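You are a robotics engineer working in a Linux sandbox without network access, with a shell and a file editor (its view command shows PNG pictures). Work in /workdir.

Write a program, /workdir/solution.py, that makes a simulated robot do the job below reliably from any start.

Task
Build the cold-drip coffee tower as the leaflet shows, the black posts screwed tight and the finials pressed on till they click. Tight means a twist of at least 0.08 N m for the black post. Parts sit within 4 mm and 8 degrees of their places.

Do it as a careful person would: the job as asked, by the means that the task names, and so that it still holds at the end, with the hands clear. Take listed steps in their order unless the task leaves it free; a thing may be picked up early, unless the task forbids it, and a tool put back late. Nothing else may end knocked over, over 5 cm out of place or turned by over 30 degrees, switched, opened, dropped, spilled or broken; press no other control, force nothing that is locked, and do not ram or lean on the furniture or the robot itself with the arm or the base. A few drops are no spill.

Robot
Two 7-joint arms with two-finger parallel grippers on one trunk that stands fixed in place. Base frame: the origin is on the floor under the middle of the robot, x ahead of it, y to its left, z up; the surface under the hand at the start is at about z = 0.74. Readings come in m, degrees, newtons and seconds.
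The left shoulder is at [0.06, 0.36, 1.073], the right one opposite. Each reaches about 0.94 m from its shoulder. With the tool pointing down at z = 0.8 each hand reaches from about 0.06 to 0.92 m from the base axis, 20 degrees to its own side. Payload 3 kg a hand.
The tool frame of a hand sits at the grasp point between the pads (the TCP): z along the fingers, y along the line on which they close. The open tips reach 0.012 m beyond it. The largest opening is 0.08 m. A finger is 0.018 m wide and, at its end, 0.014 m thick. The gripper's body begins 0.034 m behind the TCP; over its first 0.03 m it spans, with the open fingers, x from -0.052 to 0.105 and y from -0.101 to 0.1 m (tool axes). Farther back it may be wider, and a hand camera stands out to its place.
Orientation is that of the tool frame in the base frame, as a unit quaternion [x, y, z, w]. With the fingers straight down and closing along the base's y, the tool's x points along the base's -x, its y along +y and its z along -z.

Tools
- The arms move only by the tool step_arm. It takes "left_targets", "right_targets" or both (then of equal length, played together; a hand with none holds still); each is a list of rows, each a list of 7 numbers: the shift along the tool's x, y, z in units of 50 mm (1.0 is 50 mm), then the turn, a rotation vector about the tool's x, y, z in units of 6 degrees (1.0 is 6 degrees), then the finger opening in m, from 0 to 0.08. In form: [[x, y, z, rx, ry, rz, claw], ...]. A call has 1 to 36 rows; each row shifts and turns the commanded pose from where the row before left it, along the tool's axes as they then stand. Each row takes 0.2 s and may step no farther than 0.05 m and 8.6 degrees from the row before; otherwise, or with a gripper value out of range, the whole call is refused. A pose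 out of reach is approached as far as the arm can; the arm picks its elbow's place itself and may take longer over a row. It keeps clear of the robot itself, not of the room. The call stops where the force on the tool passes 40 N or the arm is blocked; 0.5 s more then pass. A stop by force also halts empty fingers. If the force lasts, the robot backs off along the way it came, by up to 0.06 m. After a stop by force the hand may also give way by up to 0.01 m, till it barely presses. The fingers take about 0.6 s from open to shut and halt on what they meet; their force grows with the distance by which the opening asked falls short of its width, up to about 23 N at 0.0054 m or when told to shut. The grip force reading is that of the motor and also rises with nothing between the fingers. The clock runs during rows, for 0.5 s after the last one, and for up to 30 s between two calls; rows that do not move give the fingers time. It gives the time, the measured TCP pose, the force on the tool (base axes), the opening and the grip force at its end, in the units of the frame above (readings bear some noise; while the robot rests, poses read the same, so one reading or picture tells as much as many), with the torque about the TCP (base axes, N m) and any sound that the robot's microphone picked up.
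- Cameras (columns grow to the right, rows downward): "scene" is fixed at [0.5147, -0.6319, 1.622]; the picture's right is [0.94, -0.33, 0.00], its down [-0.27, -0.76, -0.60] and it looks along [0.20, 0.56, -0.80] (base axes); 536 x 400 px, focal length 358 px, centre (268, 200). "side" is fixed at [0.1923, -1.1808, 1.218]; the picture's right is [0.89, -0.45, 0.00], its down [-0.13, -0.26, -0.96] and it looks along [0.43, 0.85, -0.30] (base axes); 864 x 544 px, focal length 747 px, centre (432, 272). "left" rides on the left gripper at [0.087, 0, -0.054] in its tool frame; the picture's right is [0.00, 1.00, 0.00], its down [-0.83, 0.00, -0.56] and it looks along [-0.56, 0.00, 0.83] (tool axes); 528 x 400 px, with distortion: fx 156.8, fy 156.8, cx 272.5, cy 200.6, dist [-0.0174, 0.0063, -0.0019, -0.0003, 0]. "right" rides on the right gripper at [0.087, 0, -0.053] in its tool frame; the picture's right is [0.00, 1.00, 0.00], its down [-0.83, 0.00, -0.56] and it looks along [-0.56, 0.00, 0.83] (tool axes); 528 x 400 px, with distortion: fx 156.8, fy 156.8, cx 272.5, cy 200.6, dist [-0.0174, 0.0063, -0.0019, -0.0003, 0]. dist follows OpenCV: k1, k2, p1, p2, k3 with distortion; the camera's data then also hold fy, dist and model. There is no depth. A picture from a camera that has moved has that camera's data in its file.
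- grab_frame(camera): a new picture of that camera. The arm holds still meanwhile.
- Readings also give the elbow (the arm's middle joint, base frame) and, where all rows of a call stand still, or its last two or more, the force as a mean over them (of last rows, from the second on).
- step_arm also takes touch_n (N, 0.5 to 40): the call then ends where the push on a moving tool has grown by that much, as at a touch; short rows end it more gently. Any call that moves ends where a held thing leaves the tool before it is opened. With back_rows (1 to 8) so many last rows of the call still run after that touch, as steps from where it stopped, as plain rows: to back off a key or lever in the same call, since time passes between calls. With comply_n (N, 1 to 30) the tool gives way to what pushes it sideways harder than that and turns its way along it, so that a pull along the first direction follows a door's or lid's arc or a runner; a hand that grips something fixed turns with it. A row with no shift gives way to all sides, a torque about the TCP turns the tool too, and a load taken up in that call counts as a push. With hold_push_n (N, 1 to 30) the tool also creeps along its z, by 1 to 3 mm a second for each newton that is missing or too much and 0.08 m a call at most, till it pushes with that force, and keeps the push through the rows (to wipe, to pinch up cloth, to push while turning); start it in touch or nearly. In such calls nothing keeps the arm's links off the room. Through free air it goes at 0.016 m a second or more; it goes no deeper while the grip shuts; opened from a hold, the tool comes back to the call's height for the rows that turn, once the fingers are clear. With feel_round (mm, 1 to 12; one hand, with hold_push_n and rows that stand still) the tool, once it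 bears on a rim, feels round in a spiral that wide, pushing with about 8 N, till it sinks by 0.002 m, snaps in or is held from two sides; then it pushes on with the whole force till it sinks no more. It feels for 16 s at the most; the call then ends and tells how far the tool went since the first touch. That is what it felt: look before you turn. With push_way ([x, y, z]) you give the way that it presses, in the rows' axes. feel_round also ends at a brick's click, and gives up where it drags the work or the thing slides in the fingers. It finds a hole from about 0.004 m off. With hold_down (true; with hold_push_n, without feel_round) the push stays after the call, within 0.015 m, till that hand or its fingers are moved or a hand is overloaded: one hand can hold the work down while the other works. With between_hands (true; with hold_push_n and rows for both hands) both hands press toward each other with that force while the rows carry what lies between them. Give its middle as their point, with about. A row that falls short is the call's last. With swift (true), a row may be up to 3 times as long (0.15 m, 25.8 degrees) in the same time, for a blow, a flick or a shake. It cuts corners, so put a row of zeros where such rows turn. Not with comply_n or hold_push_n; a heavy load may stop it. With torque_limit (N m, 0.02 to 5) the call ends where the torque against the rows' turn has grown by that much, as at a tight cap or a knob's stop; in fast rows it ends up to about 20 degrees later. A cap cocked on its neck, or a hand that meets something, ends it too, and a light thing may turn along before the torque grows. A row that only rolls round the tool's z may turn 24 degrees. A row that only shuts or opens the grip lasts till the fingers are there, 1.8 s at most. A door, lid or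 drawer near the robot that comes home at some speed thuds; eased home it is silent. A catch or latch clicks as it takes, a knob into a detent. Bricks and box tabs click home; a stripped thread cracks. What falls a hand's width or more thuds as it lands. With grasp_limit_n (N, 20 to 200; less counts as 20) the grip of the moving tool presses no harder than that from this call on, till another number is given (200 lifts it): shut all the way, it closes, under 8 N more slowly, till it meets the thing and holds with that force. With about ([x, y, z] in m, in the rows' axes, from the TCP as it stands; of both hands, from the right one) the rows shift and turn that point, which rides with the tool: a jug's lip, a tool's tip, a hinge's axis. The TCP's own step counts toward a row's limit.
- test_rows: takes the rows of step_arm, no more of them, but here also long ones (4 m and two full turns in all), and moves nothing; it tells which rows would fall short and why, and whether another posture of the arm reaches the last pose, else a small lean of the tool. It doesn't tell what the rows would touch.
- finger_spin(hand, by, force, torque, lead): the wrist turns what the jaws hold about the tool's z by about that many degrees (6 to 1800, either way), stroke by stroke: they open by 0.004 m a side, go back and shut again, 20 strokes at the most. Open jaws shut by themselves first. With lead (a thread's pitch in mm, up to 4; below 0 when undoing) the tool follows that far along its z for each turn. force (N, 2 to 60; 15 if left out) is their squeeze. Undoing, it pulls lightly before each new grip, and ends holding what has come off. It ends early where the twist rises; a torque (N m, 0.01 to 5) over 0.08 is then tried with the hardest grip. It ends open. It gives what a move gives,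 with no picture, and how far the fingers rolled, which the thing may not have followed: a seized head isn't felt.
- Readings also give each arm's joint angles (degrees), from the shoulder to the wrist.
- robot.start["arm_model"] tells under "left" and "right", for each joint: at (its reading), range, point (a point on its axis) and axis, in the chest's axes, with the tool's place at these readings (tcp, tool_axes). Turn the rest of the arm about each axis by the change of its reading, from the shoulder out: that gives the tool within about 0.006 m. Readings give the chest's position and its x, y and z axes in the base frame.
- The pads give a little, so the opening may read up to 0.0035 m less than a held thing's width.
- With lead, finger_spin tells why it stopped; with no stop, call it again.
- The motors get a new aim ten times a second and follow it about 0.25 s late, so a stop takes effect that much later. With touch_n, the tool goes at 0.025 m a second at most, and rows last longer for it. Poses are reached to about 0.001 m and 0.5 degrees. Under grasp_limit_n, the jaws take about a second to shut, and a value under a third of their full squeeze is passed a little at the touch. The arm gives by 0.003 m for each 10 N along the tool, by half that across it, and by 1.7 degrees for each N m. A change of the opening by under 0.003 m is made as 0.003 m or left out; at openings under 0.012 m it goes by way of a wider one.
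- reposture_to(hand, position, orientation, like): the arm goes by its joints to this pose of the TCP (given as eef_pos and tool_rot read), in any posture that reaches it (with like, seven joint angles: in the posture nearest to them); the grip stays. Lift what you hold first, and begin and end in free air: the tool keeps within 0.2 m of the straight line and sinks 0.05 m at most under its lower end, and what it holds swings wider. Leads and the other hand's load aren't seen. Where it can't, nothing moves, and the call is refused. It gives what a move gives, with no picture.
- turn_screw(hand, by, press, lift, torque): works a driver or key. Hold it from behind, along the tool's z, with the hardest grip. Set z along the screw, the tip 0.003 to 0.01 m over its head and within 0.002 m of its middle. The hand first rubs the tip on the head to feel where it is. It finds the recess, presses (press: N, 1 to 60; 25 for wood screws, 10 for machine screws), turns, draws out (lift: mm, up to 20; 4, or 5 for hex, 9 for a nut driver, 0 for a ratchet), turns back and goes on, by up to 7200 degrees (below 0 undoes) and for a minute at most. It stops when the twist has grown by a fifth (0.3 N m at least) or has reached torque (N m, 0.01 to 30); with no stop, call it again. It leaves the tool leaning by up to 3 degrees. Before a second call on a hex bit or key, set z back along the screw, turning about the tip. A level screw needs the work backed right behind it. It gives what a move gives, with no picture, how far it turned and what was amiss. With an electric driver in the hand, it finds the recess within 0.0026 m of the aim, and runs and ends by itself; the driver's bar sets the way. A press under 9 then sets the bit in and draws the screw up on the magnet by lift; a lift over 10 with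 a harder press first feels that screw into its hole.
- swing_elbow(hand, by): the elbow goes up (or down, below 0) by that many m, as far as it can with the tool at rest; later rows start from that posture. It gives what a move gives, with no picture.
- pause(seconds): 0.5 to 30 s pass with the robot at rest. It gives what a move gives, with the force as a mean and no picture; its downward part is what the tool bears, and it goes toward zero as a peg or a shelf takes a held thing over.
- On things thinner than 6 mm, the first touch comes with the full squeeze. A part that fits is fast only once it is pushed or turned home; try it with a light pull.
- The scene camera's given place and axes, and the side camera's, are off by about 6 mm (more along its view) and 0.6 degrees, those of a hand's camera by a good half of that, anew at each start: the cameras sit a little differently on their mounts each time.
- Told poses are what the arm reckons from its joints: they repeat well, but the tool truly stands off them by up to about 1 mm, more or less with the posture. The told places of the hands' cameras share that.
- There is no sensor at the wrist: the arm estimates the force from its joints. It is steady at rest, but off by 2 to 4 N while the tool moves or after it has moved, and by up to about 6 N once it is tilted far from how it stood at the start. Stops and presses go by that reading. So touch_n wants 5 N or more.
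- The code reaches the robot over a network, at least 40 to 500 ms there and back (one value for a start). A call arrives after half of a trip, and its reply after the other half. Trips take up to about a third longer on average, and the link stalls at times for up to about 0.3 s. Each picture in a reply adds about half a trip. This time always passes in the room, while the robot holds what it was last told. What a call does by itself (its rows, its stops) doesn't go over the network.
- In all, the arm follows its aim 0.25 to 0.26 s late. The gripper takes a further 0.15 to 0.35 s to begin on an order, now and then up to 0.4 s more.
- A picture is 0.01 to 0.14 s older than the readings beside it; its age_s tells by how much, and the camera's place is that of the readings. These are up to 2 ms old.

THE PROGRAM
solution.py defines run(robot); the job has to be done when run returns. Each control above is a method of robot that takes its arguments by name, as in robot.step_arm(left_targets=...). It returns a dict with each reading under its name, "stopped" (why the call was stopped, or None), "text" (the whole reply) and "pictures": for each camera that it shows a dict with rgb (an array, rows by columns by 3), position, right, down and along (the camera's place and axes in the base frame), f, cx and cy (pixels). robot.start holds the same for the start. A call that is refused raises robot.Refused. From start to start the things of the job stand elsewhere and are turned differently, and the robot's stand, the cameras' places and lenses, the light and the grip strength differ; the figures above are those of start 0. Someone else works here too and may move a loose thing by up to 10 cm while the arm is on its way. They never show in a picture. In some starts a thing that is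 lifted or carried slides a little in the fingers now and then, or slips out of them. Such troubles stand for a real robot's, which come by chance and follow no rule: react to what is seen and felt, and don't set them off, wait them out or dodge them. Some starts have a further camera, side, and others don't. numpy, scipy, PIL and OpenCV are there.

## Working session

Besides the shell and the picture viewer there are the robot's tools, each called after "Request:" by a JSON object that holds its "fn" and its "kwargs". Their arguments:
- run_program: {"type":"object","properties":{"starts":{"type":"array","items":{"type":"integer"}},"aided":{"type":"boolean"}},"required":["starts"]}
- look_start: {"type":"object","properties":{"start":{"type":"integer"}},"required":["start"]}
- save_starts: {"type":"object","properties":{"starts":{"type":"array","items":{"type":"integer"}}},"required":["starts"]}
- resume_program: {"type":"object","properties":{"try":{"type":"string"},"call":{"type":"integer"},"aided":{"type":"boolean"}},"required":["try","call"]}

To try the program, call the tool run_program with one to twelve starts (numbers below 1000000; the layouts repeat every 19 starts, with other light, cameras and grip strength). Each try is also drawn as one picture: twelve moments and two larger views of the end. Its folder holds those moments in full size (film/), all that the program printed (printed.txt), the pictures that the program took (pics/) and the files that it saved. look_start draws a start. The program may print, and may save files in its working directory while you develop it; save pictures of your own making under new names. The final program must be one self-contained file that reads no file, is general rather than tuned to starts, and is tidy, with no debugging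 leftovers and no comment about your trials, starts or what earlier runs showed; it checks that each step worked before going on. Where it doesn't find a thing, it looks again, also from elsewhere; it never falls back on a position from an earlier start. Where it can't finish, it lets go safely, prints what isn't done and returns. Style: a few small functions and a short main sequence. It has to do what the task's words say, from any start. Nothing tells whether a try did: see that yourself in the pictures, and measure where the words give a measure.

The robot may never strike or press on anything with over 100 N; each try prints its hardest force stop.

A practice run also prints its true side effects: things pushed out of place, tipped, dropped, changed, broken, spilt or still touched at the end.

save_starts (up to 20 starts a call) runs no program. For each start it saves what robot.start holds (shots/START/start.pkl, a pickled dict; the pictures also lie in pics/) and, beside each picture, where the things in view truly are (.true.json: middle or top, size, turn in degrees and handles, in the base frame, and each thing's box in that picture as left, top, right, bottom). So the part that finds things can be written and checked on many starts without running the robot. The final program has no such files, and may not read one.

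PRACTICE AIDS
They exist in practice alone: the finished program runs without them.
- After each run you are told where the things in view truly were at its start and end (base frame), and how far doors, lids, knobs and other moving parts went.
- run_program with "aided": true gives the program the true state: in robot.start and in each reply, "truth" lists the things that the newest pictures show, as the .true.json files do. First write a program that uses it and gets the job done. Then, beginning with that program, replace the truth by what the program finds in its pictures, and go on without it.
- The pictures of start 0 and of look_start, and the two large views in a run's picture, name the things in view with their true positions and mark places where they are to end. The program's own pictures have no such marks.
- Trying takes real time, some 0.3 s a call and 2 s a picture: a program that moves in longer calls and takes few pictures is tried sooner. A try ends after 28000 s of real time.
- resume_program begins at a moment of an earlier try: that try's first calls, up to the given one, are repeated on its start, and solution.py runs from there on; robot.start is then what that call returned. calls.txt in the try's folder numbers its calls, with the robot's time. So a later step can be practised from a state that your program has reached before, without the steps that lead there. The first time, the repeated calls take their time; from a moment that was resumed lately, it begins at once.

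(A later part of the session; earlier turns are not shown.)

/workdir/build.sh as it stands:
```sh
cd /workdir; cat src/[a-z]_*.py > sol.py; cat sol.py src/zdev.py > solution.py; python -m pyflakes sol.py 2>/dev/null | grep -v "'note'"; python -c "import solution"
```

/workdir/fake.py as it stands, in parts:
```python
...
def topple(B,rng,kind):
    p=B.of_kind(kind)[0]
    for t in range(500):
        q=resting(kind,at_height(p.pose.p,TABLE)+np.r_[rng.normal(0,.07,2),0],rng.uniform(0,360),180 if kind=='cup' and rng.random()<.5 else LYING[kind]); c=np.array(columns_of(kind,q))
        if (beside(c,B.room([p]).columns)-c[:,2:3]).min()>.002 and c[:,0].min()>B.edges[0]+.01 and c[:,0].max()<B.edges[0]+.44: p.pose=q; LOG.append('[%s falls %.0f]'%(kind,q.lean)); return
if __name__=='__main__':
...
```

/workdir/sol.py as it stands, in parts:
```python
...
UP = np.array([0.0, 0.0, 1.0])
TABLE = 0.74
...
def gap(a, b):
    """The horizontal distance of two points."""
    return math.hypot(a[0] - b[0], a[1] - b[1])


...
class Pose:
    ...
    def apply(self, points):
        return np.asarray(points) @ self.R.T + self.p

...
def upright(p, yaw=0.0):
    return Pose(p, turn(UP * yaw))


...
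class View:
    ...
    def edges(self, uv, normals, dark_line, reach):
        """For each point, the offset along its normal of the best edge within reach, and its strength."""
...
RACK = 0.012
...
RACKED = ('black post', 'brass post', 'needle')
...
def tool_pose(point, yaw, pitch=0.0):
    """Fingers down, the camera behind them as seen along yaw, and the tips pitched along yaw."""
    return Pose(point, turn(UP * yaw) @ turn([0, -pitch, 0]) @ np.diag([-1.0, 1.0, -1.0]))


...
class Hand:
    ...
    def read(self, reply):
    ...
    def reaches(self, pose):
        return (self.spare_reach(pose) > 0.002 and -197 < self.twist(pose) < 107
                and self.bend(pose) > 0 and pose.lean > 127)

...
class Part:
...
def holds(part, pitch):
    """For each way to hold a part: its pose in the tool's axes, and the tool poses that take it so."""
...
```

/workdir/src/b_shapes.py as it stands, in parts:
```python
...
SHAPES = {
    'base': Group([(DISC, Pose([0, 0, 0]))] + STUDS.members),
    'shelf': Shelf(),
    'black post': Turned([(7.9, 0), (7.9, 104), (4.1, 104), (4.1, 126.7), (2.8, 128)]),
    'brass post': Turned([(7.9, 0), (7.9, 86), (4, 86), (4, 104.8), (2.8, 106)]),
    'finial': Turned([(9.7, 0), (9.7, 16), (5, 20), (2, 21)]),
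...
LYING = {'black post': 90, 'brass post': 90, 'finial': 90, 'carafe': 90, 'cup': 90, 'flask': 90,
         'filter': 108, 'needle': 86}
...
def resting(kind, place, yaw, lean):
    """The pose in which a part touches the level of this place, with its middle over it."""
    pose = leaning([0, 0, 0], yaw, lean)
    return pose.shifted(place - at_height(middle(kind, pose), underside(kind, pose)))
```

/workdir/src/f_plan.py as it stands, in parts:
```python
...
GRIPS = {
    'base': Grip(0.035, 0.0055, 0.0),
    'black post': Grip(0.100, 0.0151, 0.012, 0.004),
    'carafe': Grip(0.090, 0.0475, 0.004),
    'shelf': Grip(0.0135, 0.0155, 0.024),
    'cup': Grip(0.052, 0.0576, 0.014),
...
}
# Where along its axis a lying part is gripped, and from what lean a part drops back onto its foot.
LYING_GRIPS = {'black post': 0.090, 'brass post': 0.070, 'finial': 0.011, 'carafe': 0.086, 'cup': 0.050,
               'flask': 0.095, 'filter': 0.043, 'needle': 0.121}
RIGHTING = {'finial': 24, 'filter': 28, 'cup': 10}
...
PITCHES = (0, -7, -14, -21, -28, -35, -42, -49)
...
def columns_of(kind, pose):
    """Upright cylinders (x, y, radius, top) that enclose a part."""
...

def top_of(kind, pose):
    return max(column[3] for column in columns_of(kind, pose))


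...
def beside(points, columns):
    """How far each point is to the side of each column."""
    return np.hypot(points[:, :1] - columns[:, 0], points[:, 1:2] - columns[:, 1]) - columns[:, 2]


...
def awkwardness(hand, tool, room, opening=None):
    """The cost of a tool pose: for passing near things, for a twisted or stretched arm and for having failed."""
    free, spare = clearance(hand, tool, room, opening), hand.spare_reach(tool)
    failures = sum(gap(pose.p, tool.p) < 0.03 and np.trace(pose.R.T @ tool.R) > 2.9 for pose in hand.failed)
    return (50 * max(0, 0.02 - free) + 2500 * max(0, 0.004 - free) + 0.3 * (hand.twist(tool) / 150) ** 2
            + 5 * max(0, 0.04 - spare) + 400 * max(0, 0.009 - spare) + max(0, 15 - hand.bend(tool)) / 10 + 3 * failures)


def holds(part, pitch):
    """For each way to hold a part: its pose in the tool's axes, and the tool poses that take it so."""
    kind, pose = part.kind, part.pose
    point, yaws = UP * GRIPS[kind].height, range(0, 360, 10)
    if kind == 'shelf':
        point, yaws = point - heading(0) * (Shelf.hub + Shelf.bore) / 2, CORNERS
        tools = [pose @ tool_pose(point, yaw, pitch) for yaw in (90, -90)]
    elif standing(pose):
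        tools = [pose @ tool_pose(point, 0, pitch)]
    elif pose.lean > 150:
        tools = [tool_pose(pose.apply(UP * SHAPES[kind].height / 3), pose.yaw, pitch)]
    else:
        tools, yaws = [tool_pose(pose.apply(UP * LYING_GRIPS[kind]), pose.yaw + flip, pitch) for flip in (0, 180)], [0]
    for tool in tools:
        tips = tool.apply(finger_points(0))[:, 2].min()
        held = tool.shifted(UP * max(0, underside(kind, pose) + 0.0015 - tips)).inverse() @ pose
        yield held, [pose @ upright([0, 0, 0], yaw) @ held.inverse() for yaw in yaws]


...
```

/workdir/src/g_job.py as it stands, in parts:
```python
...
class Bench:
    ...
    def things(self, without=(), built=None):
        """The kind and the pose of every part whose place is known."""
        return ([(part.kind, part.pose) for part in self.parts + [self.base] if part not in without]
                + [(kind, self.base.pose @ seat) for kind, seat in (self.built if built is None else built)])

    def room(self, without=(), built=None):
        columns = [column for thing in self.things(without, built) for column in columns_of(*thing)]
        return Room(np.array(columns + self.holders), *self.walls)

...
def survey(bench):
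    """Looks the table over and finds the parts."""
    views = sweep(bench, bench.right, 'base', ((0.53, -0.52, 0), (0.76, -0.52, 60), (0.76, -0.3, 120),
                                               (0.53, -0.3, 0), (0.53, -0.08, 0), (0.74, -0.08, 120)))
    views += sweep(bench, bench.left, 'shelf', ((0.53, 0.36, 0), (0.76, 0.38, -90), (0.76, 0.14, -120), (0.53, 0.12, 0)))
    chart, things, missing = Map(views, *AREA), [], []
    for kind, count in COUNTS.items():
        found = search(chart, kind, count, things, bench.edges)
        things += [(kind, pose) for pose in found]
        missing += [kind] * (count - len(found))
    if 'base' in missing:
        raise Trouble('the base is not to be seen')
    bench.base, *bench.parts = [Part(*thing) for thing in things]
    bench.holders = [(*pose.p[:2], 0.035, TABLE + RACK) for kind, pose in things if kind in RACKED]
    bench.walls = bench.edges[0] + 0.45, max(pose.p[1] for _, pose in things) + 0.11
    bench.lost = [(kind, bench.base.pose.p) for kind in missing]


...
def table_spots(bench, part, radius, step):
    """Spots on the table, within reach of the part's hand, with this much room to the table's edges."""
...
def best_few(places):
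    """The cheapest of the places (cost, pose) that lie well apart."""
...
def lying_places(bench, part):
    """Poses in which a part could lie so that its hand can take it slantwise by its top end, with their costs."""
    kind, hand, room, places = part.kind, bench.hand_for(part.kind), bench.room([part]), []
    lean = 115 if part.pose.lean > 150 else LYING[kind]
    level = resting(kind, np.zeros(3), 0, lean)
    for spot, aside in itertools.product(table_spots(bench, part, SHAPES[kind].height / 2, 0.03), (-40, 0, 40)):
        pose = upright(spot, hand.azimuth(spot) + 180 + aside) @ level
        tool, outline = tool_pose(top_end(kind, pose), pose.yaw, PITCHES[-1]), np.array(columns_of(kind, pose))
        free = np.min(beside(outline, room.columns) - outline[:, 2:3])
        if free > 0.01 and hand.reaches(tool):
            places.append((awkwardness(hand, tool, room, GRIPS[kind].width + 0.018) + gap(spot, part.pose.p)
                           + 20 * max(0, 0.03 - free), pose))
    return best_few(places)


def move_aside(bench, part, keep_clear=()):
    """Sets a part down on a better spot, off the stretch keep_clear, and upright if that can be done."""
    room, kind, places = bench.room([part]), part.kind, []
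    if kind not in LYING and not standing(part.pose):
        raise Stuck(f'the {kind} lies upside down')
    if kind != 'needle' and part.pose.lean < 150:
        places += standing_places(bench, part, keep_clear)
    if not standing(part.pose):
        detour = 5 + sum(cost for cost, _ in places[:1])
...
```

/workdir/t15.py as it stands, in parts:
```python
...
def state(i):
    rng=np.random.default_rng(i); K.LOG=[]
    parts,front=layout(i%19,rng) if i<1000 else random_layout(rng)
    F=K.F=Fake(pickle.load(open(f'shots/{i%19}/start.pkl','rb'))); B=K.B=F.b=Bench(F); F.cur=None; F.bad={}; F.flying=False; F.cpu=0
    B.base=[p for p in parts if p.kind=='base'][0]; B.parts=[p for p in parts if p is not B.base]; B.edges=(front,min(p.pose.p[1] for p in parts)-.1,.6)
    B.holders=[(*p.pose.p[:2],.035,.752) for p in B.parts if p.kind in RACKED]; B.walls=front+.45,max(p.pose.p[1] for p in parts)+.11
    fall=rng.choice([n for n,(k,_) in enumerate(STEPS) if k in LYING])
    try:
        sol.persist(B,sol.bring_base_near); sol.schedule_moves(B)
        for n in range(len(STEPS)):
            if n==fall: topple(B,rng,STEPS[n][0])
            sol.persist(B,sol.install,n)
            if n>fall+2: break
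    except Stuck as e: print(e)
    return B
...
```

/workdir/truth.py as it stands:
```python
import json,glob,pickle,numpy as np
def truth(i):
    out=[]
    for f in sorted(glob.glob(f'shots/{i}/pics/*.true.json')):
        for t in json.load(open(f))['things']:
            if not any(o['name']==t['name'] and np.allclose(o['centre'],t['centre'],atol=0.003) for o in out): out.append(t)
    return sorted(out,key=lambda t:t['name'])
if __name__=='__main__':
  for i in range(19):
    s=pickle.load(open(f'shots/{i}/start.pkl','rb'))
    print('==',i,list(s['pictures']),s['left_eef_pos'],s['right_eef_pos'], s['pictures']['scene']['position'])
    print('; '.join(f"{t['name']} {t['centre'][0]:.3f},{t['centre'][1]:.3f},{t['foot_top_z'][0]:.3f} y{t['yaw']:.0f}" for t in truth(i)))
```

View /workdir/pics/rack.png

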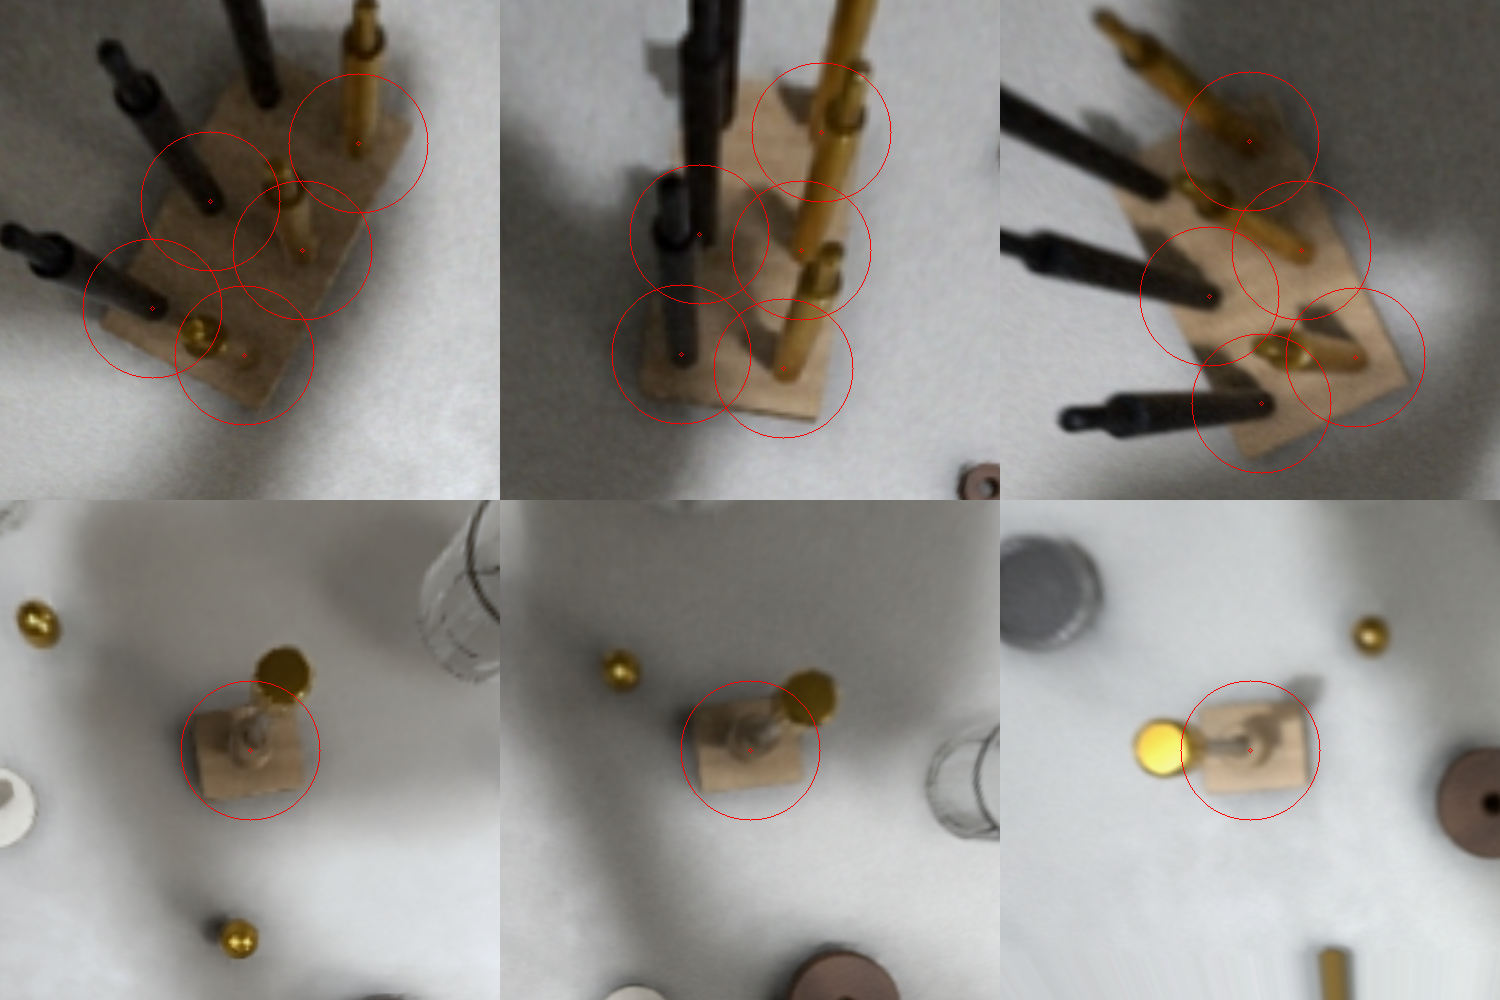

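```bash
cd /workdir && python - <<'EOF'
p='src/g_job.py'; s=open(p).read()
s=s.replace('''    bench.holders = [(*pose.p[:2], 0.035, TABLE + RACK) for kind, pose in things if kind in RACKED]
''','''    bench.holders = holder_columns(things)
''')
old=s[s.index("    level = resting(kind, np.zeros(3), 0, lean)"):s.index("def move_aside(")]
new='''    level, spots = resting(kind, np.zeros(3), 0, lean), table_spots(bench, part, SHAPES[kind].height / 2, 0.03)
    for spot, yaw in itertools.product(spots[beside(spots, room.columns).min(1) > 0.02], range(0, 360, 30)):
        pose = upright(spot, yaw) @ level
        tool = tool_pose(pose.apply(UP * LYING_GRIPS[kind][0]), yaw, PITCHES[-1])
        if hand.reaches(tool) and gap(spot, part.pose.p) < 0.45:
            outline = np.array(columns_of(kind, pose))
            free = np.min(beside(outline, room.columns) - outline[:, 2:3])
            if free > 0.008:
                places.append((awkwardness(hand, tool, room, GRIPS[kind].width + 0.018) + 3 * gap(spot, part.pose.p)
                               + 20 * max(0, 0.03 - free), pose))
    return best_few(places)


'''
s=s.replace(old,new)
open(p,'w').write(s)
p='src/f_plan.py'; s=open(p).read()
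s=s.replace('''# Where along its axis a lying part is gripped, and from what lean a part drops back onto its foot.
LYING_GRIPS = {'black post': 0.090, 'brass post': 0.070, 'finial': 0.011, 'carafe': 0.086, 'cup': 0.050,
               'flask': 0.095, 'filter': 0.043, 'needle': 0.121}''','''# Where along its axis a lying part can be gripped, and from what lean a part drops back onto its foot.
LYING_GRIPS = {'black post': (0.090, 0.060, 0.030), 'brass post': (0.070, 0.045, 0.020), 'finial': (0.011,),
               'carafe': (0.086,), 'cup': (0.050, 0.030), 'flask': (0.095,), 'filter': (0.043,), 'needle': (0.121,)}''')
s=s.replace('''        tools, yaws = [tool_pose(pose.apply(UP * LYING_GRIPS[kind]), pose.yaw + flip, pitch) for flip in (0, 180)], [0]
''','''        yaws = [0]
        tools = [tool_pose(pose.apply(UP * z), pose.yaw + flip, pitch) for z in LYING_GRIPS[kind] for flip in (0, 180)]
''')
s=s.replace('''def top_of(kind, pose):''','''def holder_columns(things):
    """Cylinders that enclose the rack under the posts and the stand under the needle."""
    posts = [pose.p[:2] for kind, pose in things if kind.endswith('post')]
    return ([(*(a + b) / 2, 0.024, TABLE + RACK) for a, b in itertools.product(posts, posts) if a[0] <= b[0]]
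            + [(*pose.p[:2], 0.032, TABLE + RACK) for kind, pose in things if kind == 'needle'])


def top_of(kind, pose):''')
open(p,'w').write(s)
for p in('fake.py','t15.py'):
    s=open(p).read(); s=s.replace("[(*p.pose.p[:2],.035,.752) for p in B.parts if p.kind in RACKED]","holder_columns(B.things())")
    s=s.replace("and c[:,0].max()<B.edges[0]+.44:","and c[:,0].max()<B.edges[0]+.44 and c[:,1].max()<B.walls[1]-.03:")
    open(p,'w').write(s)
EOF
sh build.sh; export OMP_NUM_THREADS=1; (FALL=1 timeout 550 python fake.py $(seq 19 45) > f1.txt 2>&1 &) ; FALL=1 timeout 550 python fake.py $(seq 0 18) $(seq 46 52) | cut -c1-230; sleep 15; cut -c1-230 f1.txt
```

```text
0 194s cpu9/1.2 [filter falls 108]; aside filter 4.2 p38 r41mm 
1 484s cpu26/1.3 [brass post falls 90]; aside brass post 0.5 p0 l110mm; aside brass post 1.5 p48 l69mm; aside shelf 1.6 p14 l239mm 
2 465s cpu21/1.1 [brass post falls 90]; aside brass post 0.5 p7 l282mm; aside brass post 1.6 p48 l50mm; plan lid 2.7 p14 
3 432s cpu28/1.5 [finial falls 90]; aside finial 0.7 p0 r170mm; aside finial 15.6 p17 r41mm {'finial': array([99., 99., -1., 51.])}
4 442s cpu19/1.1 [finial falls 90]; aside finial 2.4 p24 l1mm 
5 438s cpu19/1.3 [brass post falls 90]; aside brass post 10.0 p48 r28mm; plan lid 2.6 p21 {'brass post': array([ 5., 84.,  2., 99.])}
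6 502s cpu32/1.5 [brass post falls 90]; aside brass post 1.7 p48 r51mm; aside finial 2.9 p28 r165mm; aside finial 3.1 p28 r128mm 
7 444s cpu24/1.5 [finial falls 90]; aside finial 0.6 p0 r60mm; aside finial 2.0 p17 r21mm 
8 442s cpu24/1.3 [brass post falls 90]; aside finial 2.0 p14 r172mm; aside brass post 0.2 p0 l34mm; aside brass post 4.1 p48 l88mm 
9 232s cpu17/1.3 [brass post falls 90]; aside brass post 30.3 p48 l264mm; EXC Stuck('there is no way to move the brass post')  
10 475s cpu24/1.2 [finial falls 90]; aside flask 0.0 p0 r241mm; aside finial 2.8 p24 r2mm 
11 482s cpu31/1.3 [finial falls 90]; aside finial 0.1 p0 r30mm; aside finial 1.9 p17 r29mm; plan flask 2.4 p21 
12 118s cpu9/1.3 [black post falls 90]; aside brass post 0.1 p0 l263mm; aside brass post 0.2 p0 l322mm; aside black post 17.6 p48 l66mm 
13 356s cpu22/1.8 [flask falls 90]; aside flask 1.1 p48 r71mm 
14 400s cpu23/1.4 [flask falls 90]; aside flask 0.4 p0 r102mm; aside flask 1.1 p48 r51mm 
15 392s cpu22/1.7 [finial falls 90]; aside finial 2.0 p17 r30mm 
16 188s cpu12/1.3 [cup falls 90]; aside cup 4.7 p31 r108mm 
17 142s cpu10/1.4 [black post falls 90]; aside black post 1.0 p14 r169mm; aside black post 1.3 p48 l186mm 
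18 271s cpu11/1.0 [brass post falls 90]; aside brass post inf; EXC Stuck('there is no way to move the brass post')  
46 279s cpu13/1.1 [brass post falls 90]; aside brass post 0.8 p0 l228mm; aside brass post 3.0 p48 l69mm 
47 125s cpu8/1.3 [carafe falls 90]; aside carafe 0.8 p0 r47mm; aside carafe 1.0 p48 r32mm 
48 471s cpu25/1.4 [finial falls 90]; aside finial 0.1 p0 r29mm; aside finial 1.9 p17 r46mm 
49 153s cpu13/0.8 aside cup 0.0 p0 r228mm; aside finial 0.0 p0 r442mm; slide base 0.2 p0 r184mm; [black post falls 90]; aside finial 0.9 p7 r201mm; aside black post 3.8 p7 l297mm; aside black post 25.4 p48 r82mm; EXC Stuck('there 
50 87s cpu6/0.9 [black post falls 90]; aside black post 4.1 p48 l68mm 
51 210s cpu11/0.9 [brass post falls 90]; aside brass post 24.2 p41 l94mm; EXC Stuck('there is no way to move the brass post')  
Trying again: the cup has to be looked at anew.
52 221s cpu11/0.8 [cup falls 180]; aside cup 1.3 p30 r41mm; aside cup 2.2 p45 r70mm 
19 372s cpu22/1.6 [finial falls 90]; aside finial 0.1 p0 r90mm; aside finial 8.7 p24 r20mm {'finial': array([99., 95.,  2., 91.])}
20 493s cpu26/1.2 [finial falls 90]; aside finial 0.7 p7 r30mm; aside finial 7.7 p24 r60mm {'finial': array([99., 89.,  2., 57.])}
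21 342s cpu17/1.5 [finial falls 90]; aside finial 24.4 p14 r89mm; EXC Stuck('there is no way to move the finial')  
Trying again: the cup has to be looked at anew.
22 189s cpu15/1.5 [cup falls 180]; aside cup 1.5 p30 r145mm; aside cup 1.6 p31 r49mm 
23 203s cpu11/1.3 [cup falls 90]; aside cup 0.6 p0 r95mm; aside cup 1.2 p38 r9mm 
24 162s cpu8/0.9 [filter falls 108]; aside filter 21.3 p45 l11mm; EXC Stuck('there is no way to move the filter')  
25 466s cpu24/1.4 [brass post falls 90]; aside brass post 4.4 p41 r54mm 
26 383s cpu18/1.4 [needle falls 86]; plan needle 183.4 p51; aside needle 34.9 p0 r213mm; EXC Stuck('there is no way to move the needle')  
27 199s cpu15/1.3 [cup falls 90]; aside finial 2.0 p14 r128mm; aside cup 0.6 p0 r67mm; aside cup 1.3 p31 r33mm 
28 172s cpu13/1.0 [cup falls 90]; aside finial 0.5 p0 r228mm; aside cup 1.6 p31 r15mm 
29 253s cpu13/1.2 [filter falls 108]; aside filter 1.4 p21 r71mm; aside filter 2.3 p38 r53mm 
30 191s cpu13/1.0 [carafe falls 90]; aside carafe 0.6 p0 r127mm; aside carafe 1.2 p41 r98mm 
31 108s cpu10/0.9 [black post falls 90]; aside black post 0.8 p0 l154mm; aside black post 2.1 p41 l39mm 
32 401s cpu24/1.5 [finial falls 90]; aside finial 1.9 p17 l142mm 
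33 440s cpu27/1.4 [brass post falls 90]; aside brass post 1.3 p21 l35mm; aside brass post 1.6 p48 l56mm; plan finial 2.6 p21 
34 415s cpu28/1.7 [needle falls 86]; aside needle 0.3 p0 r107mm 
Trying again: the cup has to be looked at anew.
35 218s cpu16/1.4 [cup falls 180]; aside cup 0.9 p30 r210mm; aside cup 1.2 p38 r166mm 
36 414s cpu25/1.7 slide base 0.1 p0 r36mm; [black post falls 90]; aside black post 13.5 p41 l121mm 
37 107s cpu5/0.8 [carafe falls 90]; aside carafe 121.2 p35 r213mm; EXC Stuck('there is no way to move the carafe')  
38 463s cpu31/1.5 [brass post falls 90]; aside brass post 0.6 p0 l126mm; aside brass post 1.8 p48 l148mm; aside finial 6.9 p35 r113mm {'finial': array([99., 84.,  3., 53.])}
39 266s cpu11/1.2 [brass post falls 90]; aside brass post inf; EXC Stuck('there is no way to move the brass post')  
40 463s cpu23/1.4 [finial falls 90]; aside finial 0.4 p0 r67mm; aside finial 1.9 p17 r19mm; plan lid 2.7 p14 
41 421s cpu24/1.5 [finial falls 90]; plan finial 2.3 p14; aside finial 2.0 p17 l43mm 
42 393s cpu17/1.4 [flask falls 90]; aside flask 1.7 p48 r38mm 
43 456s cpu21/1.2 [brass post falls 90]; aside brass post 18.5 p7 r148mm; aside brass post 1.5 p48 l56mm; plan lid 2.6 p21 
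44 312s cpu15/1.3 [brass post falls 90]; aside brass post 8.1 p48 l85mm {'brass post': array([99., 99.,  2., 99.])}
```

```bash
cd /workdir && python - <<'EOF'
p='src/g_job.py'; s=open(p).read()
old=s[s.index("    level, spots = resting("):s.index("        if hand.reaches(tool) and gap(spot")]
new='''    level, spots = resting(kind, np.zeros(3), 0, lean), table_spots(bench, part, SHAPES[kind].height / 2, 0.03)
    _, (slantwise,) = next(holds(Part(kind, resting(kind, np.zeros(3), 0, LYING[kind])), PITCHES[-1]))
    for spot, yaw in itertools.product(spots[beside(spots, room.columns).min(1) > 0.02], range(0, 360, 30)):
        pose, tool = upright(spot, yaw) @ level, upright(spot, yaw) @ slantwise
'''
s=s.replace(old,new)
open(p,'w').write(s)
EOF
sh build.sh; export OMP_NUM_THREADS=1; (FALL=1 timeout 550 python fake.py 3 19 20 49 5 44 36 > f1.txt 2>&1 &) ; python t15.py 9 51 21 24 26 37 | grep -v '^there'; sleep 45; cut -c1-330 f1.txt
```

```text
9 [] 0
51 [] 0
21 [('finial', array([ 719., -232.,  750.]), -118)] 6
24 [] 0
26 [('needle', array([ 611., -272.,  743.]), 63)] 6
37 [('carafe', array([ 852., -347.,  778.]), 6)] 6
3 423s cpu27/1.4 [finial falls 90]; aside finial 1.1 p7 r30mm; aside finial 2.0 p17 r198mm 
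19 376s cpu20/1.5 [finial falls 90]; aside finial 0.1 p0 r95mm; aside finial 2.0 p17 r1mm 
20 488s cpu25/1.2 [finial falls 90]; aside finial 1.2 p0 r89mm; aside finial 1.9 p17 r2mm 
49 532s cpu30/1.1 aside cup 0.0 p0 r228mm; aside finial 0.0 p0 r442mm; slide base 0.2 p0 r184mm; [black post falls 90]; aside finial 0.9 p7 r201mm; aside black post 7.8 p0 l293mm; aside black post 2.9 p48 r131mm; aside carafe 2.4 p21 r367mm; plan flask 2.4 p21 {'black post': array([11., 99.,  3., 48.])}
5 442s cpu22/1.2 [brass post falls 90]; aside brass post 0.1 p0 l84mm; aside brass post 1.9 p41 l49mm; plan lid 2.6 p21 
44 326s cpu15/1.2 [brass post falls 90]; aside brass post 0.7 p0 l129mm; aside brass post 1.9 p41 l34mm 
```

View /workdir/pics/fall.png

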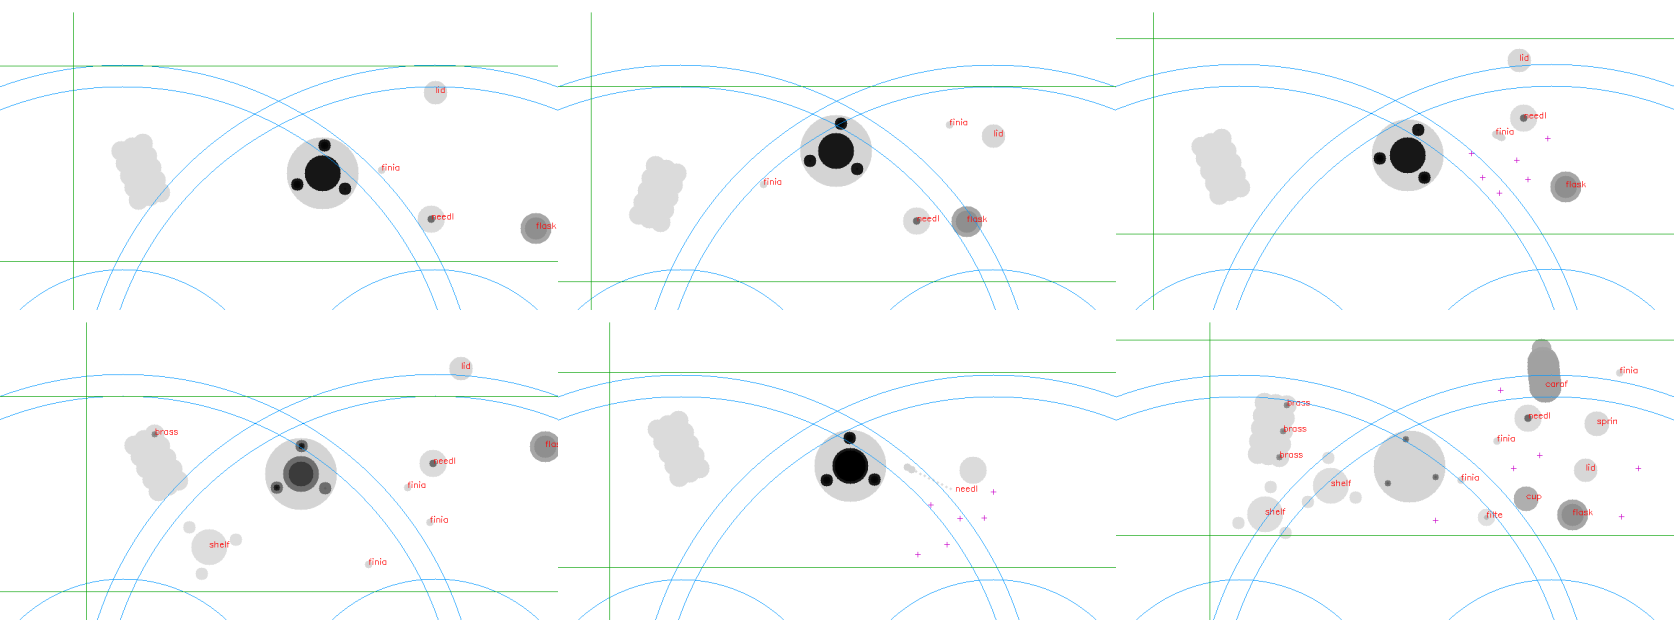

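```bash
cd /workdir && sh build.sh
```

```text
(no output)
```

Request:
{"fn": "run_program", "kwargs": {"starts": [57,58,59,61,62,63,64,66,67,68,73,75], "aided": true}}

```text
start 57: the program ran to its end; ended at 989 s after 373 calls; force stops 0; side effects: none; picture: runs/013_start57/film.png
truly, at the start (base frame, m): tower base middle [0.745, -0.04, 0.756], turned -86.0 degrees; three-armed shelf middle [0.561, 0.148, 0.745], turned 175.0 degrees; three-armed shelf middle [0.799, 0.153, 0.745], turned 72.0 degrees; brass post middle [0.681, 0.351, 0.805], turned -118.0 degrees; brass post middle [0.734, 0.322, 0.805], turned -118.0 degrees; brass post middle [0.787, 0.294, 0.805], turned -118.0 degrees; small carafe middle [0.579, -0.055, 0.784], turned -22.0 degrees; grounds cup middle [0.855, -0.19, 0.77], turned 39.0 degrees; ceramic filter middle [0.691, -0.198, 0.765], turned 110.0 degrees; sprinkler plate middle [0.535, -0.217, 0.747], turned -167.0 degrees; water flask middle [0.787, -0.446, 0.788], turned 136.0 degrees; flask lid middle [0.565, -0.401, 0.748], turned -80.0 degrees; drip needle middle [0.718, -0.327, 0.813], turned -82.0 degrees; black post middle [0.705, 0.397, 0.816], turned -118.0 degrees; brass finial middle [0.783, -0.221, 0.75], turned 131.0 degrees; black post middle [0.758, 0.368, 0.816], turned -118.0 degrees
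truly, at the end (base frame, m): tower base middle [0.7, 0.024, 0.756], turned -93.0 degrees; three-armed shelf middle [0.691, 0.01, 0.965], turned 147.0 degrees; three-armed shelf middle [0.693, 0.039, 0.869], turned 26.0 degrees; brass post middle [0.672, 0.081, 0.927], turned -112.0 degrees; brass post middle [0.665, -0.03, 0.927], turned -121.0 degrees; brass post middle [0.764, 0.02, 0.927], turned -111.0 degrees; small carafe middle [0.7, 0.024, 0.804], turned -56.0 degrees; grounds cup middle [0.7, 0.024, 0.89], turned -56.0 degrees; ceramic filter middle [0.699, 0.023, 0.888], turned 127.0 degrees; sprinkler plate middle [0.701, 0.024, 0.922], turned -152.0 degrees; water flask middle [0.787, -0.446, 0.788], turned 136.0 degrees; flask lid middle [0.565, -0.401, 0.748], turned -80.0 degrees; drip needle middle [0.718, -0.327, 0.813], turned -82.0 degrees; black post middle [0.764, 0.02, 0.824], turned 149.0 degrees; brass finial middle [0.672, 0.081, 0.981], turned 144.0 degrees; black post middle [0.665, -0.03, 0.824], turned -172.0 degrees

start 58: the simulator could not run this start; take another

start 59: the program ran to its end; ended at 1114 s after 410 calls; force stops 0; side effects: none; picture: runs/013_start59/film.png
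truly, at the start (base frame, m): tower base middle [0.681, -0.029, 0.756], turned 7.0 degrees; three-armed shelf middle [0.622, 0.247, 0.745], turned 5.0 degrees; three-armed shelf middle [0.854, 0.198, 0.745], turned -155.0 degrees; brass post middle [0.597, 0.356, 0.805], turned -69.0 degrees; brass post middle [0.653, 0.377, 0.805], turned -69.0 degrees; brass post middle [0.71, 0.398, 0.805], turned -69.0 degrees; small carafe middle [0.877, -0.122, 0.784], turned -141.0 degrees; grounds cup middle [0.887, -0.399, 0.77], turned 128.0 degrees; ceramic filter middle [0.581, 0.129, 0.765], turned -19.0 degrees; sprinkler plate middle [0.718, -0.197, 0.747], turned 131.0 degrees; water flask middle [0.598, -0.393, 0.788], turned -179.0 degrees; flask lid middle [0.889, -0.287, 0.748], turned -73.0 degrees; drip needle middle [0.757, -0.297, 0.813], turned -122.0 degrees; black post middle [0.579, 0.405, 0.816], turned -69.0 degrees; brass finial middle [0.656, -0.282, 0.75], turned -140.0 degrees; black post middle [0.635, 0.426, 0.816], turned -69.0 degrees
truly, at the end (base frame, m): tower base middle [0.672, -0.03, 0.756], turned 0.0 degrees; three-armed shelf middle [0.673, -0.013, 0.965], turned 0.0 degrees; three-armed shelf middle [0.659, -0.038, 0.869], turned 120.0 degrees; brass post middle [0.672, 0.034, 0.927], turned -118.0 degrees; brass post middle [0.617, -0.062, 0.927], turned -149.0 degrees; brass post middle [0.728, -0.062, 0.927], turned -50.0 degrees; small carafe middle [0.672, -0.029, 0.804], turned 9.0 degrees; grounds cup middle [0.672, -0.031, 0.89], turned 8.0 degrees; ceramic filter middle [0.673, -0.031, 0.888], turned -70.0 degrees; sprinkler plate middle [0.672, -0.031, 0.922], turned -161.0 degrees; water flask middle [0.673, -0.03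, 1.004], turned -149.0 degrees; flask lid middle [0.674, -0.029, 1.054], turned 94.0 degrees; drip needle middle [0.673, -0.029, 1.017], turned -102.0 degrees; black post middle [0.672, 0.034, 0.824], turned -79.0 degrees; brass finial middle [0.672, 0.034, 0.981], turned -128.0 degrees; black post middle [0.617, -0.062, 0.824], turned -116.0 degrees

start 61: the program ran to its end; ended at 1131 s after 395 calls; force stops 0; side effects: none; picture: runs/013_start61/film.png
truly, at the start (base frame, m): tower base middle [0.729, -0.042, 0.756], turned -102.0 degrees; three-armed shelf middle [0.522, -0.007, 0.745], turned -164.0 degrees; three-armed shelf middle [0.739, 0.161, 0.745], turned 65.0 degrees; brass post middle [0.566, 0.305, 0.805], turned -62.0 degrees; brass post middle [0.619, 0.334, 0.805], turned -62.0 degrees; brass post middle [0.672, 0.362, 0.805], turned -62.0 degrees; small carafe middle [0.799, -0.205, 0.784], turned -167.0 degrees; grounds cup middle [0.804, -0.371, 0.77], turned -47.0 degrees; ceramic filter middle [0.504, -0.159, 0.765], turned 90.0 degrees; sprinkler plate middle [0.467, -0.415, 0.747], turned 35.0 degrees; water flask middle [0.603, -0.2, 0.788], turned 94.0 degrees; flask lid middle [0.623, -0.398, 0.748], turned 95.0 degrees; drip needle middle [0.667, -0.308, 0.813], turned -79.0 degrees; black post middle [0.542, 0.351, 0.816], turned -62.0 degrees; brass finial middle [0.495, -0.276, 0.75], turned -97.0 degrees; black post middle [0.595, 0.379, 0.816], turned -62.0 degrees
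truly, at the end (base frame, m): tower base middle [0.696, -0.005, 0.756], turned -85.0 degrees; three-armed shelf middle [0.689, -0.019, 0.965], turned 155.0 degrees; three-armed shelf middle [0.687, 0.009, 0.869], turned 35.0 degrees; brass post middle [0.76, 0.001, 0.927], turned -117.0 degrees; brass post middle [0.659, 0.048, 0.927], turned -117.0 degrees; brass post middle [0.669, -0.063, 0.927], turned 34.0 degrees; small carafe middle [0.695, -0.005, 0.804], turned -171.0 degrees; grounds cup middle [0.696, -0.005, 0.89], turned -20.0 degrees; ceramic filter middle [0.695, -0.006, 0.888], turned 115.0 degrees; sprinkler plate middle [0.697, -0.005, 0.922], turned 70.0 degrees; water flask middle [0.695, -0.004, 1.004], turned 129.0 degrees; flask lid middle [0.695, -0.003, 1.054], turned 91.0 degrees; drip needle middle [0.695, -0.003, 1.017], turned -154.0 degrees; black post middle [0.759, 0.001, 0.824], turned -75.0 degrees; brass finial middle [0.659, 0.048, 0.981], turned -72.0 degrees; black post middle [0.659, 0.048, 0.824], turned -87.0 degrees

start 62: the simulator could not run this start; take another

start 63: the simulator could not run this start; take another

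start 64: the program ran to its end; ended at 1205 s after 464 calls; force stops 0; side effects: none; picture: runs/013_start64/film.png
truly, at the start (base frame, m): tower base middle [0.689, -0.051, 0.756], turned -89.0 degrees; three-armed shelf middle [0.506, 0.157, 0.745], turned -78.0 degrees; three-armed shelf middle [0.662, 0.197, 0.745], turned -96.0 degrees; brass post middle [0.664, 0.316, 0.805], turned -66.0 degrees; brass post middle [0.719, 0.34, 0.805], turned -66.0 degrees; brass post middle [0.774, 0.365, 0.805], turned -66.0 degrees; small carafe middle [0.676, -0.211, 0.784], turned -160.0 degrees; grounds cup middle [0.514, -0.483, 0.77], turned 128.0 degrees; ceramic filter middle [0.475, -0.035, 0.765], turned 149.0 degrees; sprinkler plate middle [0.878, -0.332, 0.747], turned 103.0 degrees; water flask middle [0.746, -0.501, 0.788], turned 61.0 degrees; flask lid middle [0.507, -0.175, 0.748], turned 92.0 degrees; drip needle middle [0.659, -0.313, 0.813], turned -94.0 degrees; black post middle [0.643, 0.363, 0.816], turned -66.0 degrees; brass finial middle [0.6, -0.31, 0.75], turned -23.0 degrees; black post middle [0.698, 0.388, 0.816], turned -66.0 degrees
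truly, at the end (base frame, m): tower base middle [0.671, -0.032, 0.756], turned -88.0 degrees; three-armed shelf middle [0.663, -0.046, 0.869], turned 152.0 degrees; three-armed shelf middle [0.688, -0.031, 0.965], turned -88.0 degrees; brass post middle [0.736, -0.03, 0.927], turned -113.0 degrees; brass post middle [0.637, 0.022, 0.927], turned -114.0 degrees; brass post middle [0.641, -0.089, 0.927], turned -24.0 degrees; small carafe middle [0.672, -0.032, 0.804], turned 92.0 degrees; grounds cup middle [0.67, -0.032, 0.89], turned 178.0 degrees; ceramic filter middle [0.67, -0.032, 0.888], turned 140.0 degrees; sprinkler plate middle [0.668, -0.034, 0.925], turned -5.0 degrees; water flask middle [0.746, -0.501, 0.788], turned 61.0 degrees; flask lid middle [0.507, -0.175, 0.748], turned 92.0 degrees; drip needle middle [0.659, -0.313, 0.813], turned -94.0 degrees; black post middle [0.735, -0.03, 0.824], turned -81.0 degrees; brass finial middle [0.639, 0.001, 0.772], turned 33.0 degrees; black post middle [0.637, 0.022, 0.824], turned -83.0 degrees

start 66: the program ran to its end; ended at 1082 s after 356 calls; force stops 0; side effects: none; picture: runs/013_start66/film.png
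truly, at the start (base frame, m): tower base middle [0.63, -0.099, 0.756], turned -95.0 degrees; three-armed shelf middle [0.483, 0.106, 0.745], turned -123.0 degrees; three-armed shelf middle [0.689, 0.148, 0.745], turned -164.0 degrees; brass post middle [0.585, 0.274, 0.805], turned -70.0 degrees; brass post middle [0.642, 0.294, 0.805], turned -70.0 degrees; brass post middle [0.698, 0.315, 0.805], turned -70.0 degrees; small carafe middle [0.718, -0.262, 0.784], turned -169.0 degrees; grounds cup middle [0.618, -0.485, 0.77], turned 171.0 degrees; ceramic filter middle [0.773, -0.143, 0.765], turned -68.0 degrees; sprinkler plate middle [0.467, -0.066, 0.747], turned 31.0 degrees; water flask middle [0.502, -0.592, 0.788], turned 26.0 degrees; flask lid middle [0.815, -0.359, 0.748], turned 81.0 degrees; drip needle middle [0.523, -0.35, 0.813], turned -103.0 degrees; black post middle [0.567, 0.323, 0.816], turned -70.0 degrees; brass finial middle [0.636, -0.236, 0.75], turned -72.0 degrees; black post middle [0.624, 0.343, 0.816], turned -70.0 degrees
truly, at the end (base frame, m): tower base middle [0.628, -0.098, 0.756], turned -95.0 degrees; three-armed shelf middle [0.644, -0.099, 0.869], turned -95.0 degrees; three-armed shelf middle [0.619, -0.111, 0.965], turned 145.0 degrees; brass post middle [0.601, -0.04, 0.927], turned -115.0 degrees; brass post middle [0.591, -0.151, 0.927], turned -135.0 degrees; brass post middle [0.692, -0.103, 0.927], turned -25.0 degrees; small carafe middle [0.628, -0.098, 0.804], turned -175.0 degrees; grounds cup middle [0.628, -0.098, 0.89], turned -153.0 degrees; sprinkler plate middle [0.628, -0.099, 0.922], turned 37.0 degrees; water flask middle [0.629, -0.098, 1.004], turned 81.0 degrees; flask lid middle [0.629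, -0.097, 1.054], turned 105.0 degrees; drip needle middle [0.629, -0.097, 1.017], turned -77.0 degrees; black post middle [0.601, -0.04, 0.824], turned -92.0 degrees; brass finial middle [0.591, -0.151, 0.981], turned -178.0 degrees; black post middle [0.592, -0.15, 0.824], turned -103.0 degrees; brass finial middle [0.601, -0.039, 0.981], turned -127.0 degrees

start 67: the program ran to its end; ended at 909 s after 314 calls; force stops 0; side effects: none; picture: runs/013_start67/film.png
truly, at the start (base frame, m): tower base middle [0.75, -0.046, 0.756], turned -85.0 degrees; three-armed shelf middle [0.654, 0.177, 0.745], turned 111.0 degrees; three-armed shelf middle [0.833, 0.164, 0.745], turned -15.0 degrees; brass post middle [0.669, 0.312, 0.805], turned -58.0 degrees; brass post middle [0.72, 0.344, 0.805], turned -58.0 degrees; brass post middle [0.77, 0.377, 0.805], turned -58.0 degrees; small carafe middle [0.589, -0.099, 0.784], turned 112.0 degrees; grounds cup middle [0.906, -0.374, 0.77], turned -132.0 degrees; ceramic filter middle [0.891, -0.033, 0.765], turned 138.0 degrees; sprinkler plate middle [0.859, -0.254, 0.747], turned -120.0 degrees; water flask middle [0.748, -0.546, 0.788], turned 168.0 degrees; flask lid middle [0.644, -0.306, 0.748], turned 180.0 degrees; drip needle middle [0.637, -0.199, 0.813], turned -109.0 degrees; black post middle [0.641, 0.356, 0.816], turned -58.0 degrees; brass finial middle [0.682, -0.43, 0.75], turned 86.0 degrees; black post middle [0.692, 0.388, 0.816], turned -58.0 degrees
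truly, at the end (base frame, m): tower base middle [0.692, 0.013, 0.756], turned -83.0 degrees; three-armed shelf middle [0.686, -0.002, 0.965], turned 157.0 degrees; three-armed shelf middle [0.708, 0.015, 0.869], turned -83.0 degrees; brass post middle [0.755, 0.021, 0.927], turned -110.0 degrees; brass post middle [0.653, 0.064, 0.927], turned -112.0 degrees; brass post middle [0.667, -0.046, 0.927], turned -122.0 degrees; small carafe middle [0.692, 0.013, 0.804], turned 50.0 degrees; grounds cup middle [0.693, 0.013, 0.89], turned 167.0 degrees; ceramic filter middle [0.692, 0.012, 0.888], turned -35.0 degrees; sprinkler plate middle [0.693, 0.013, 0.922], turned 107.0 degrees; water flask middle [0.748, -0.546, 0.788], turned 168.0 degrees; flask lid middle [0.644, -0.306, 0.748], turned 180.0 degrees; drip needle middle [0.637, -0.199, 0.813], turned -109.0 degrees; black post middle [0.755, 0.021, 0.824], turned -77.0 degrees; brass finial middle [0.682, -0.43, 0.75], turned 86.0 degrees; black post middle [0.653, 0.064, 0.824], turned -81.0 degrees

start 68: the program ran to its end; ended at 1062 s after 390 calls; force stops 0; side effects: dt tip2 on the floor; picture: runs/013_start68/film.png
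truly, at the start (base frame, m): tower base middle [0.775, -0.199, 0.756], turned 152.0 degrees; three-armed shelf middle [0.575, 0.075, 0.745], turned -100.0 degrees; three-armed shelf middle [0.787, 0.069, 0.745], turned -124.0 degrees; brass post middle [0.662, 0.205, 0.805], turned -78.0 degrees; brass post middle [0.721, 0.218, 0.805], turned -78.0 degrees; brass post middle [0.78, 0.23, 0.805], turned -78.0 degrees; small carafe middle [0.909, -0.42, 0.784], turned -157.0 degrees; grounds cup middle [0.59, -0.16, 0.77], turned -98.0 degrees; ceramic filter middle [0.618, -0.275, 0.765], turned -97.0 degrees; sprinkler plate middle [0.542, -0.297, 0.747], turned 3.0 degrees; water flask middle [0.888, -0.593, 0.788], turned 122.0 degrees; flask lid middle [0.556, -0.455, 0.748], turned 32.0 degrees; drip needle middle [0.794, -0.398, 0.813], turned -109.0 degrees; black post middle [0.652, 0.256, 0.816], turned -78.0 degrees; brass finial middle [0.616, -0.067, 0.75], turned -98.0 degrees; black post middle [0.71, 0.268, 0.816], turned -78.0 degrees
truly, at the end (base frame, m): tower base middle [0.651, -0.07, 0.756], turned 158.0 degrees; three-armed shelf middle [0.667, -0.068, 0.965], turned -82.0 degrees; three-armed shelf middle [0.645, -0.085, 0.869], turned 157.0 degrees; brass post middle [0.627, -0.129, 0.927], turned 180.0 degrees; brass post middle [0.612, -0.02, 0.927], turned -81.0 degrees; brass post middle [0.714, -0.062, 0.927], turned -81.0 degrees; small carafe middle [0.652, -0.07, 0.804], turned 60.0 degrees; grounds cup middle [0.65, -0.071, 0.89], turned -90.0 degrees; ceramic filter middle [0.65, -0.072, 0.888], turned -79.0 degrees; sprinkler plate middle [0.65, -0.071, 0.922], turned 20.0 degrees; water flask middle [0.888, -0.593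, 0.788], turned 122.0 degrees; flask lid middle [0.556, -0.455, 0.748], turned 32.0 degrees; drip needle middle [0.794, -0.398, 0.813], turned -109.0 degrees; black post middle [0.612, -0.02, 0.824], turned -92.0 degrees; brass finial middle [0.612, -0.02, 0.981], turned -119.0 degrees; black post middle [0.714, -0.062, 0.824], turned -77.0 degrees

start 73: the simulator could not run this start; take another

start 75: the simulator could not run this start; take another
```

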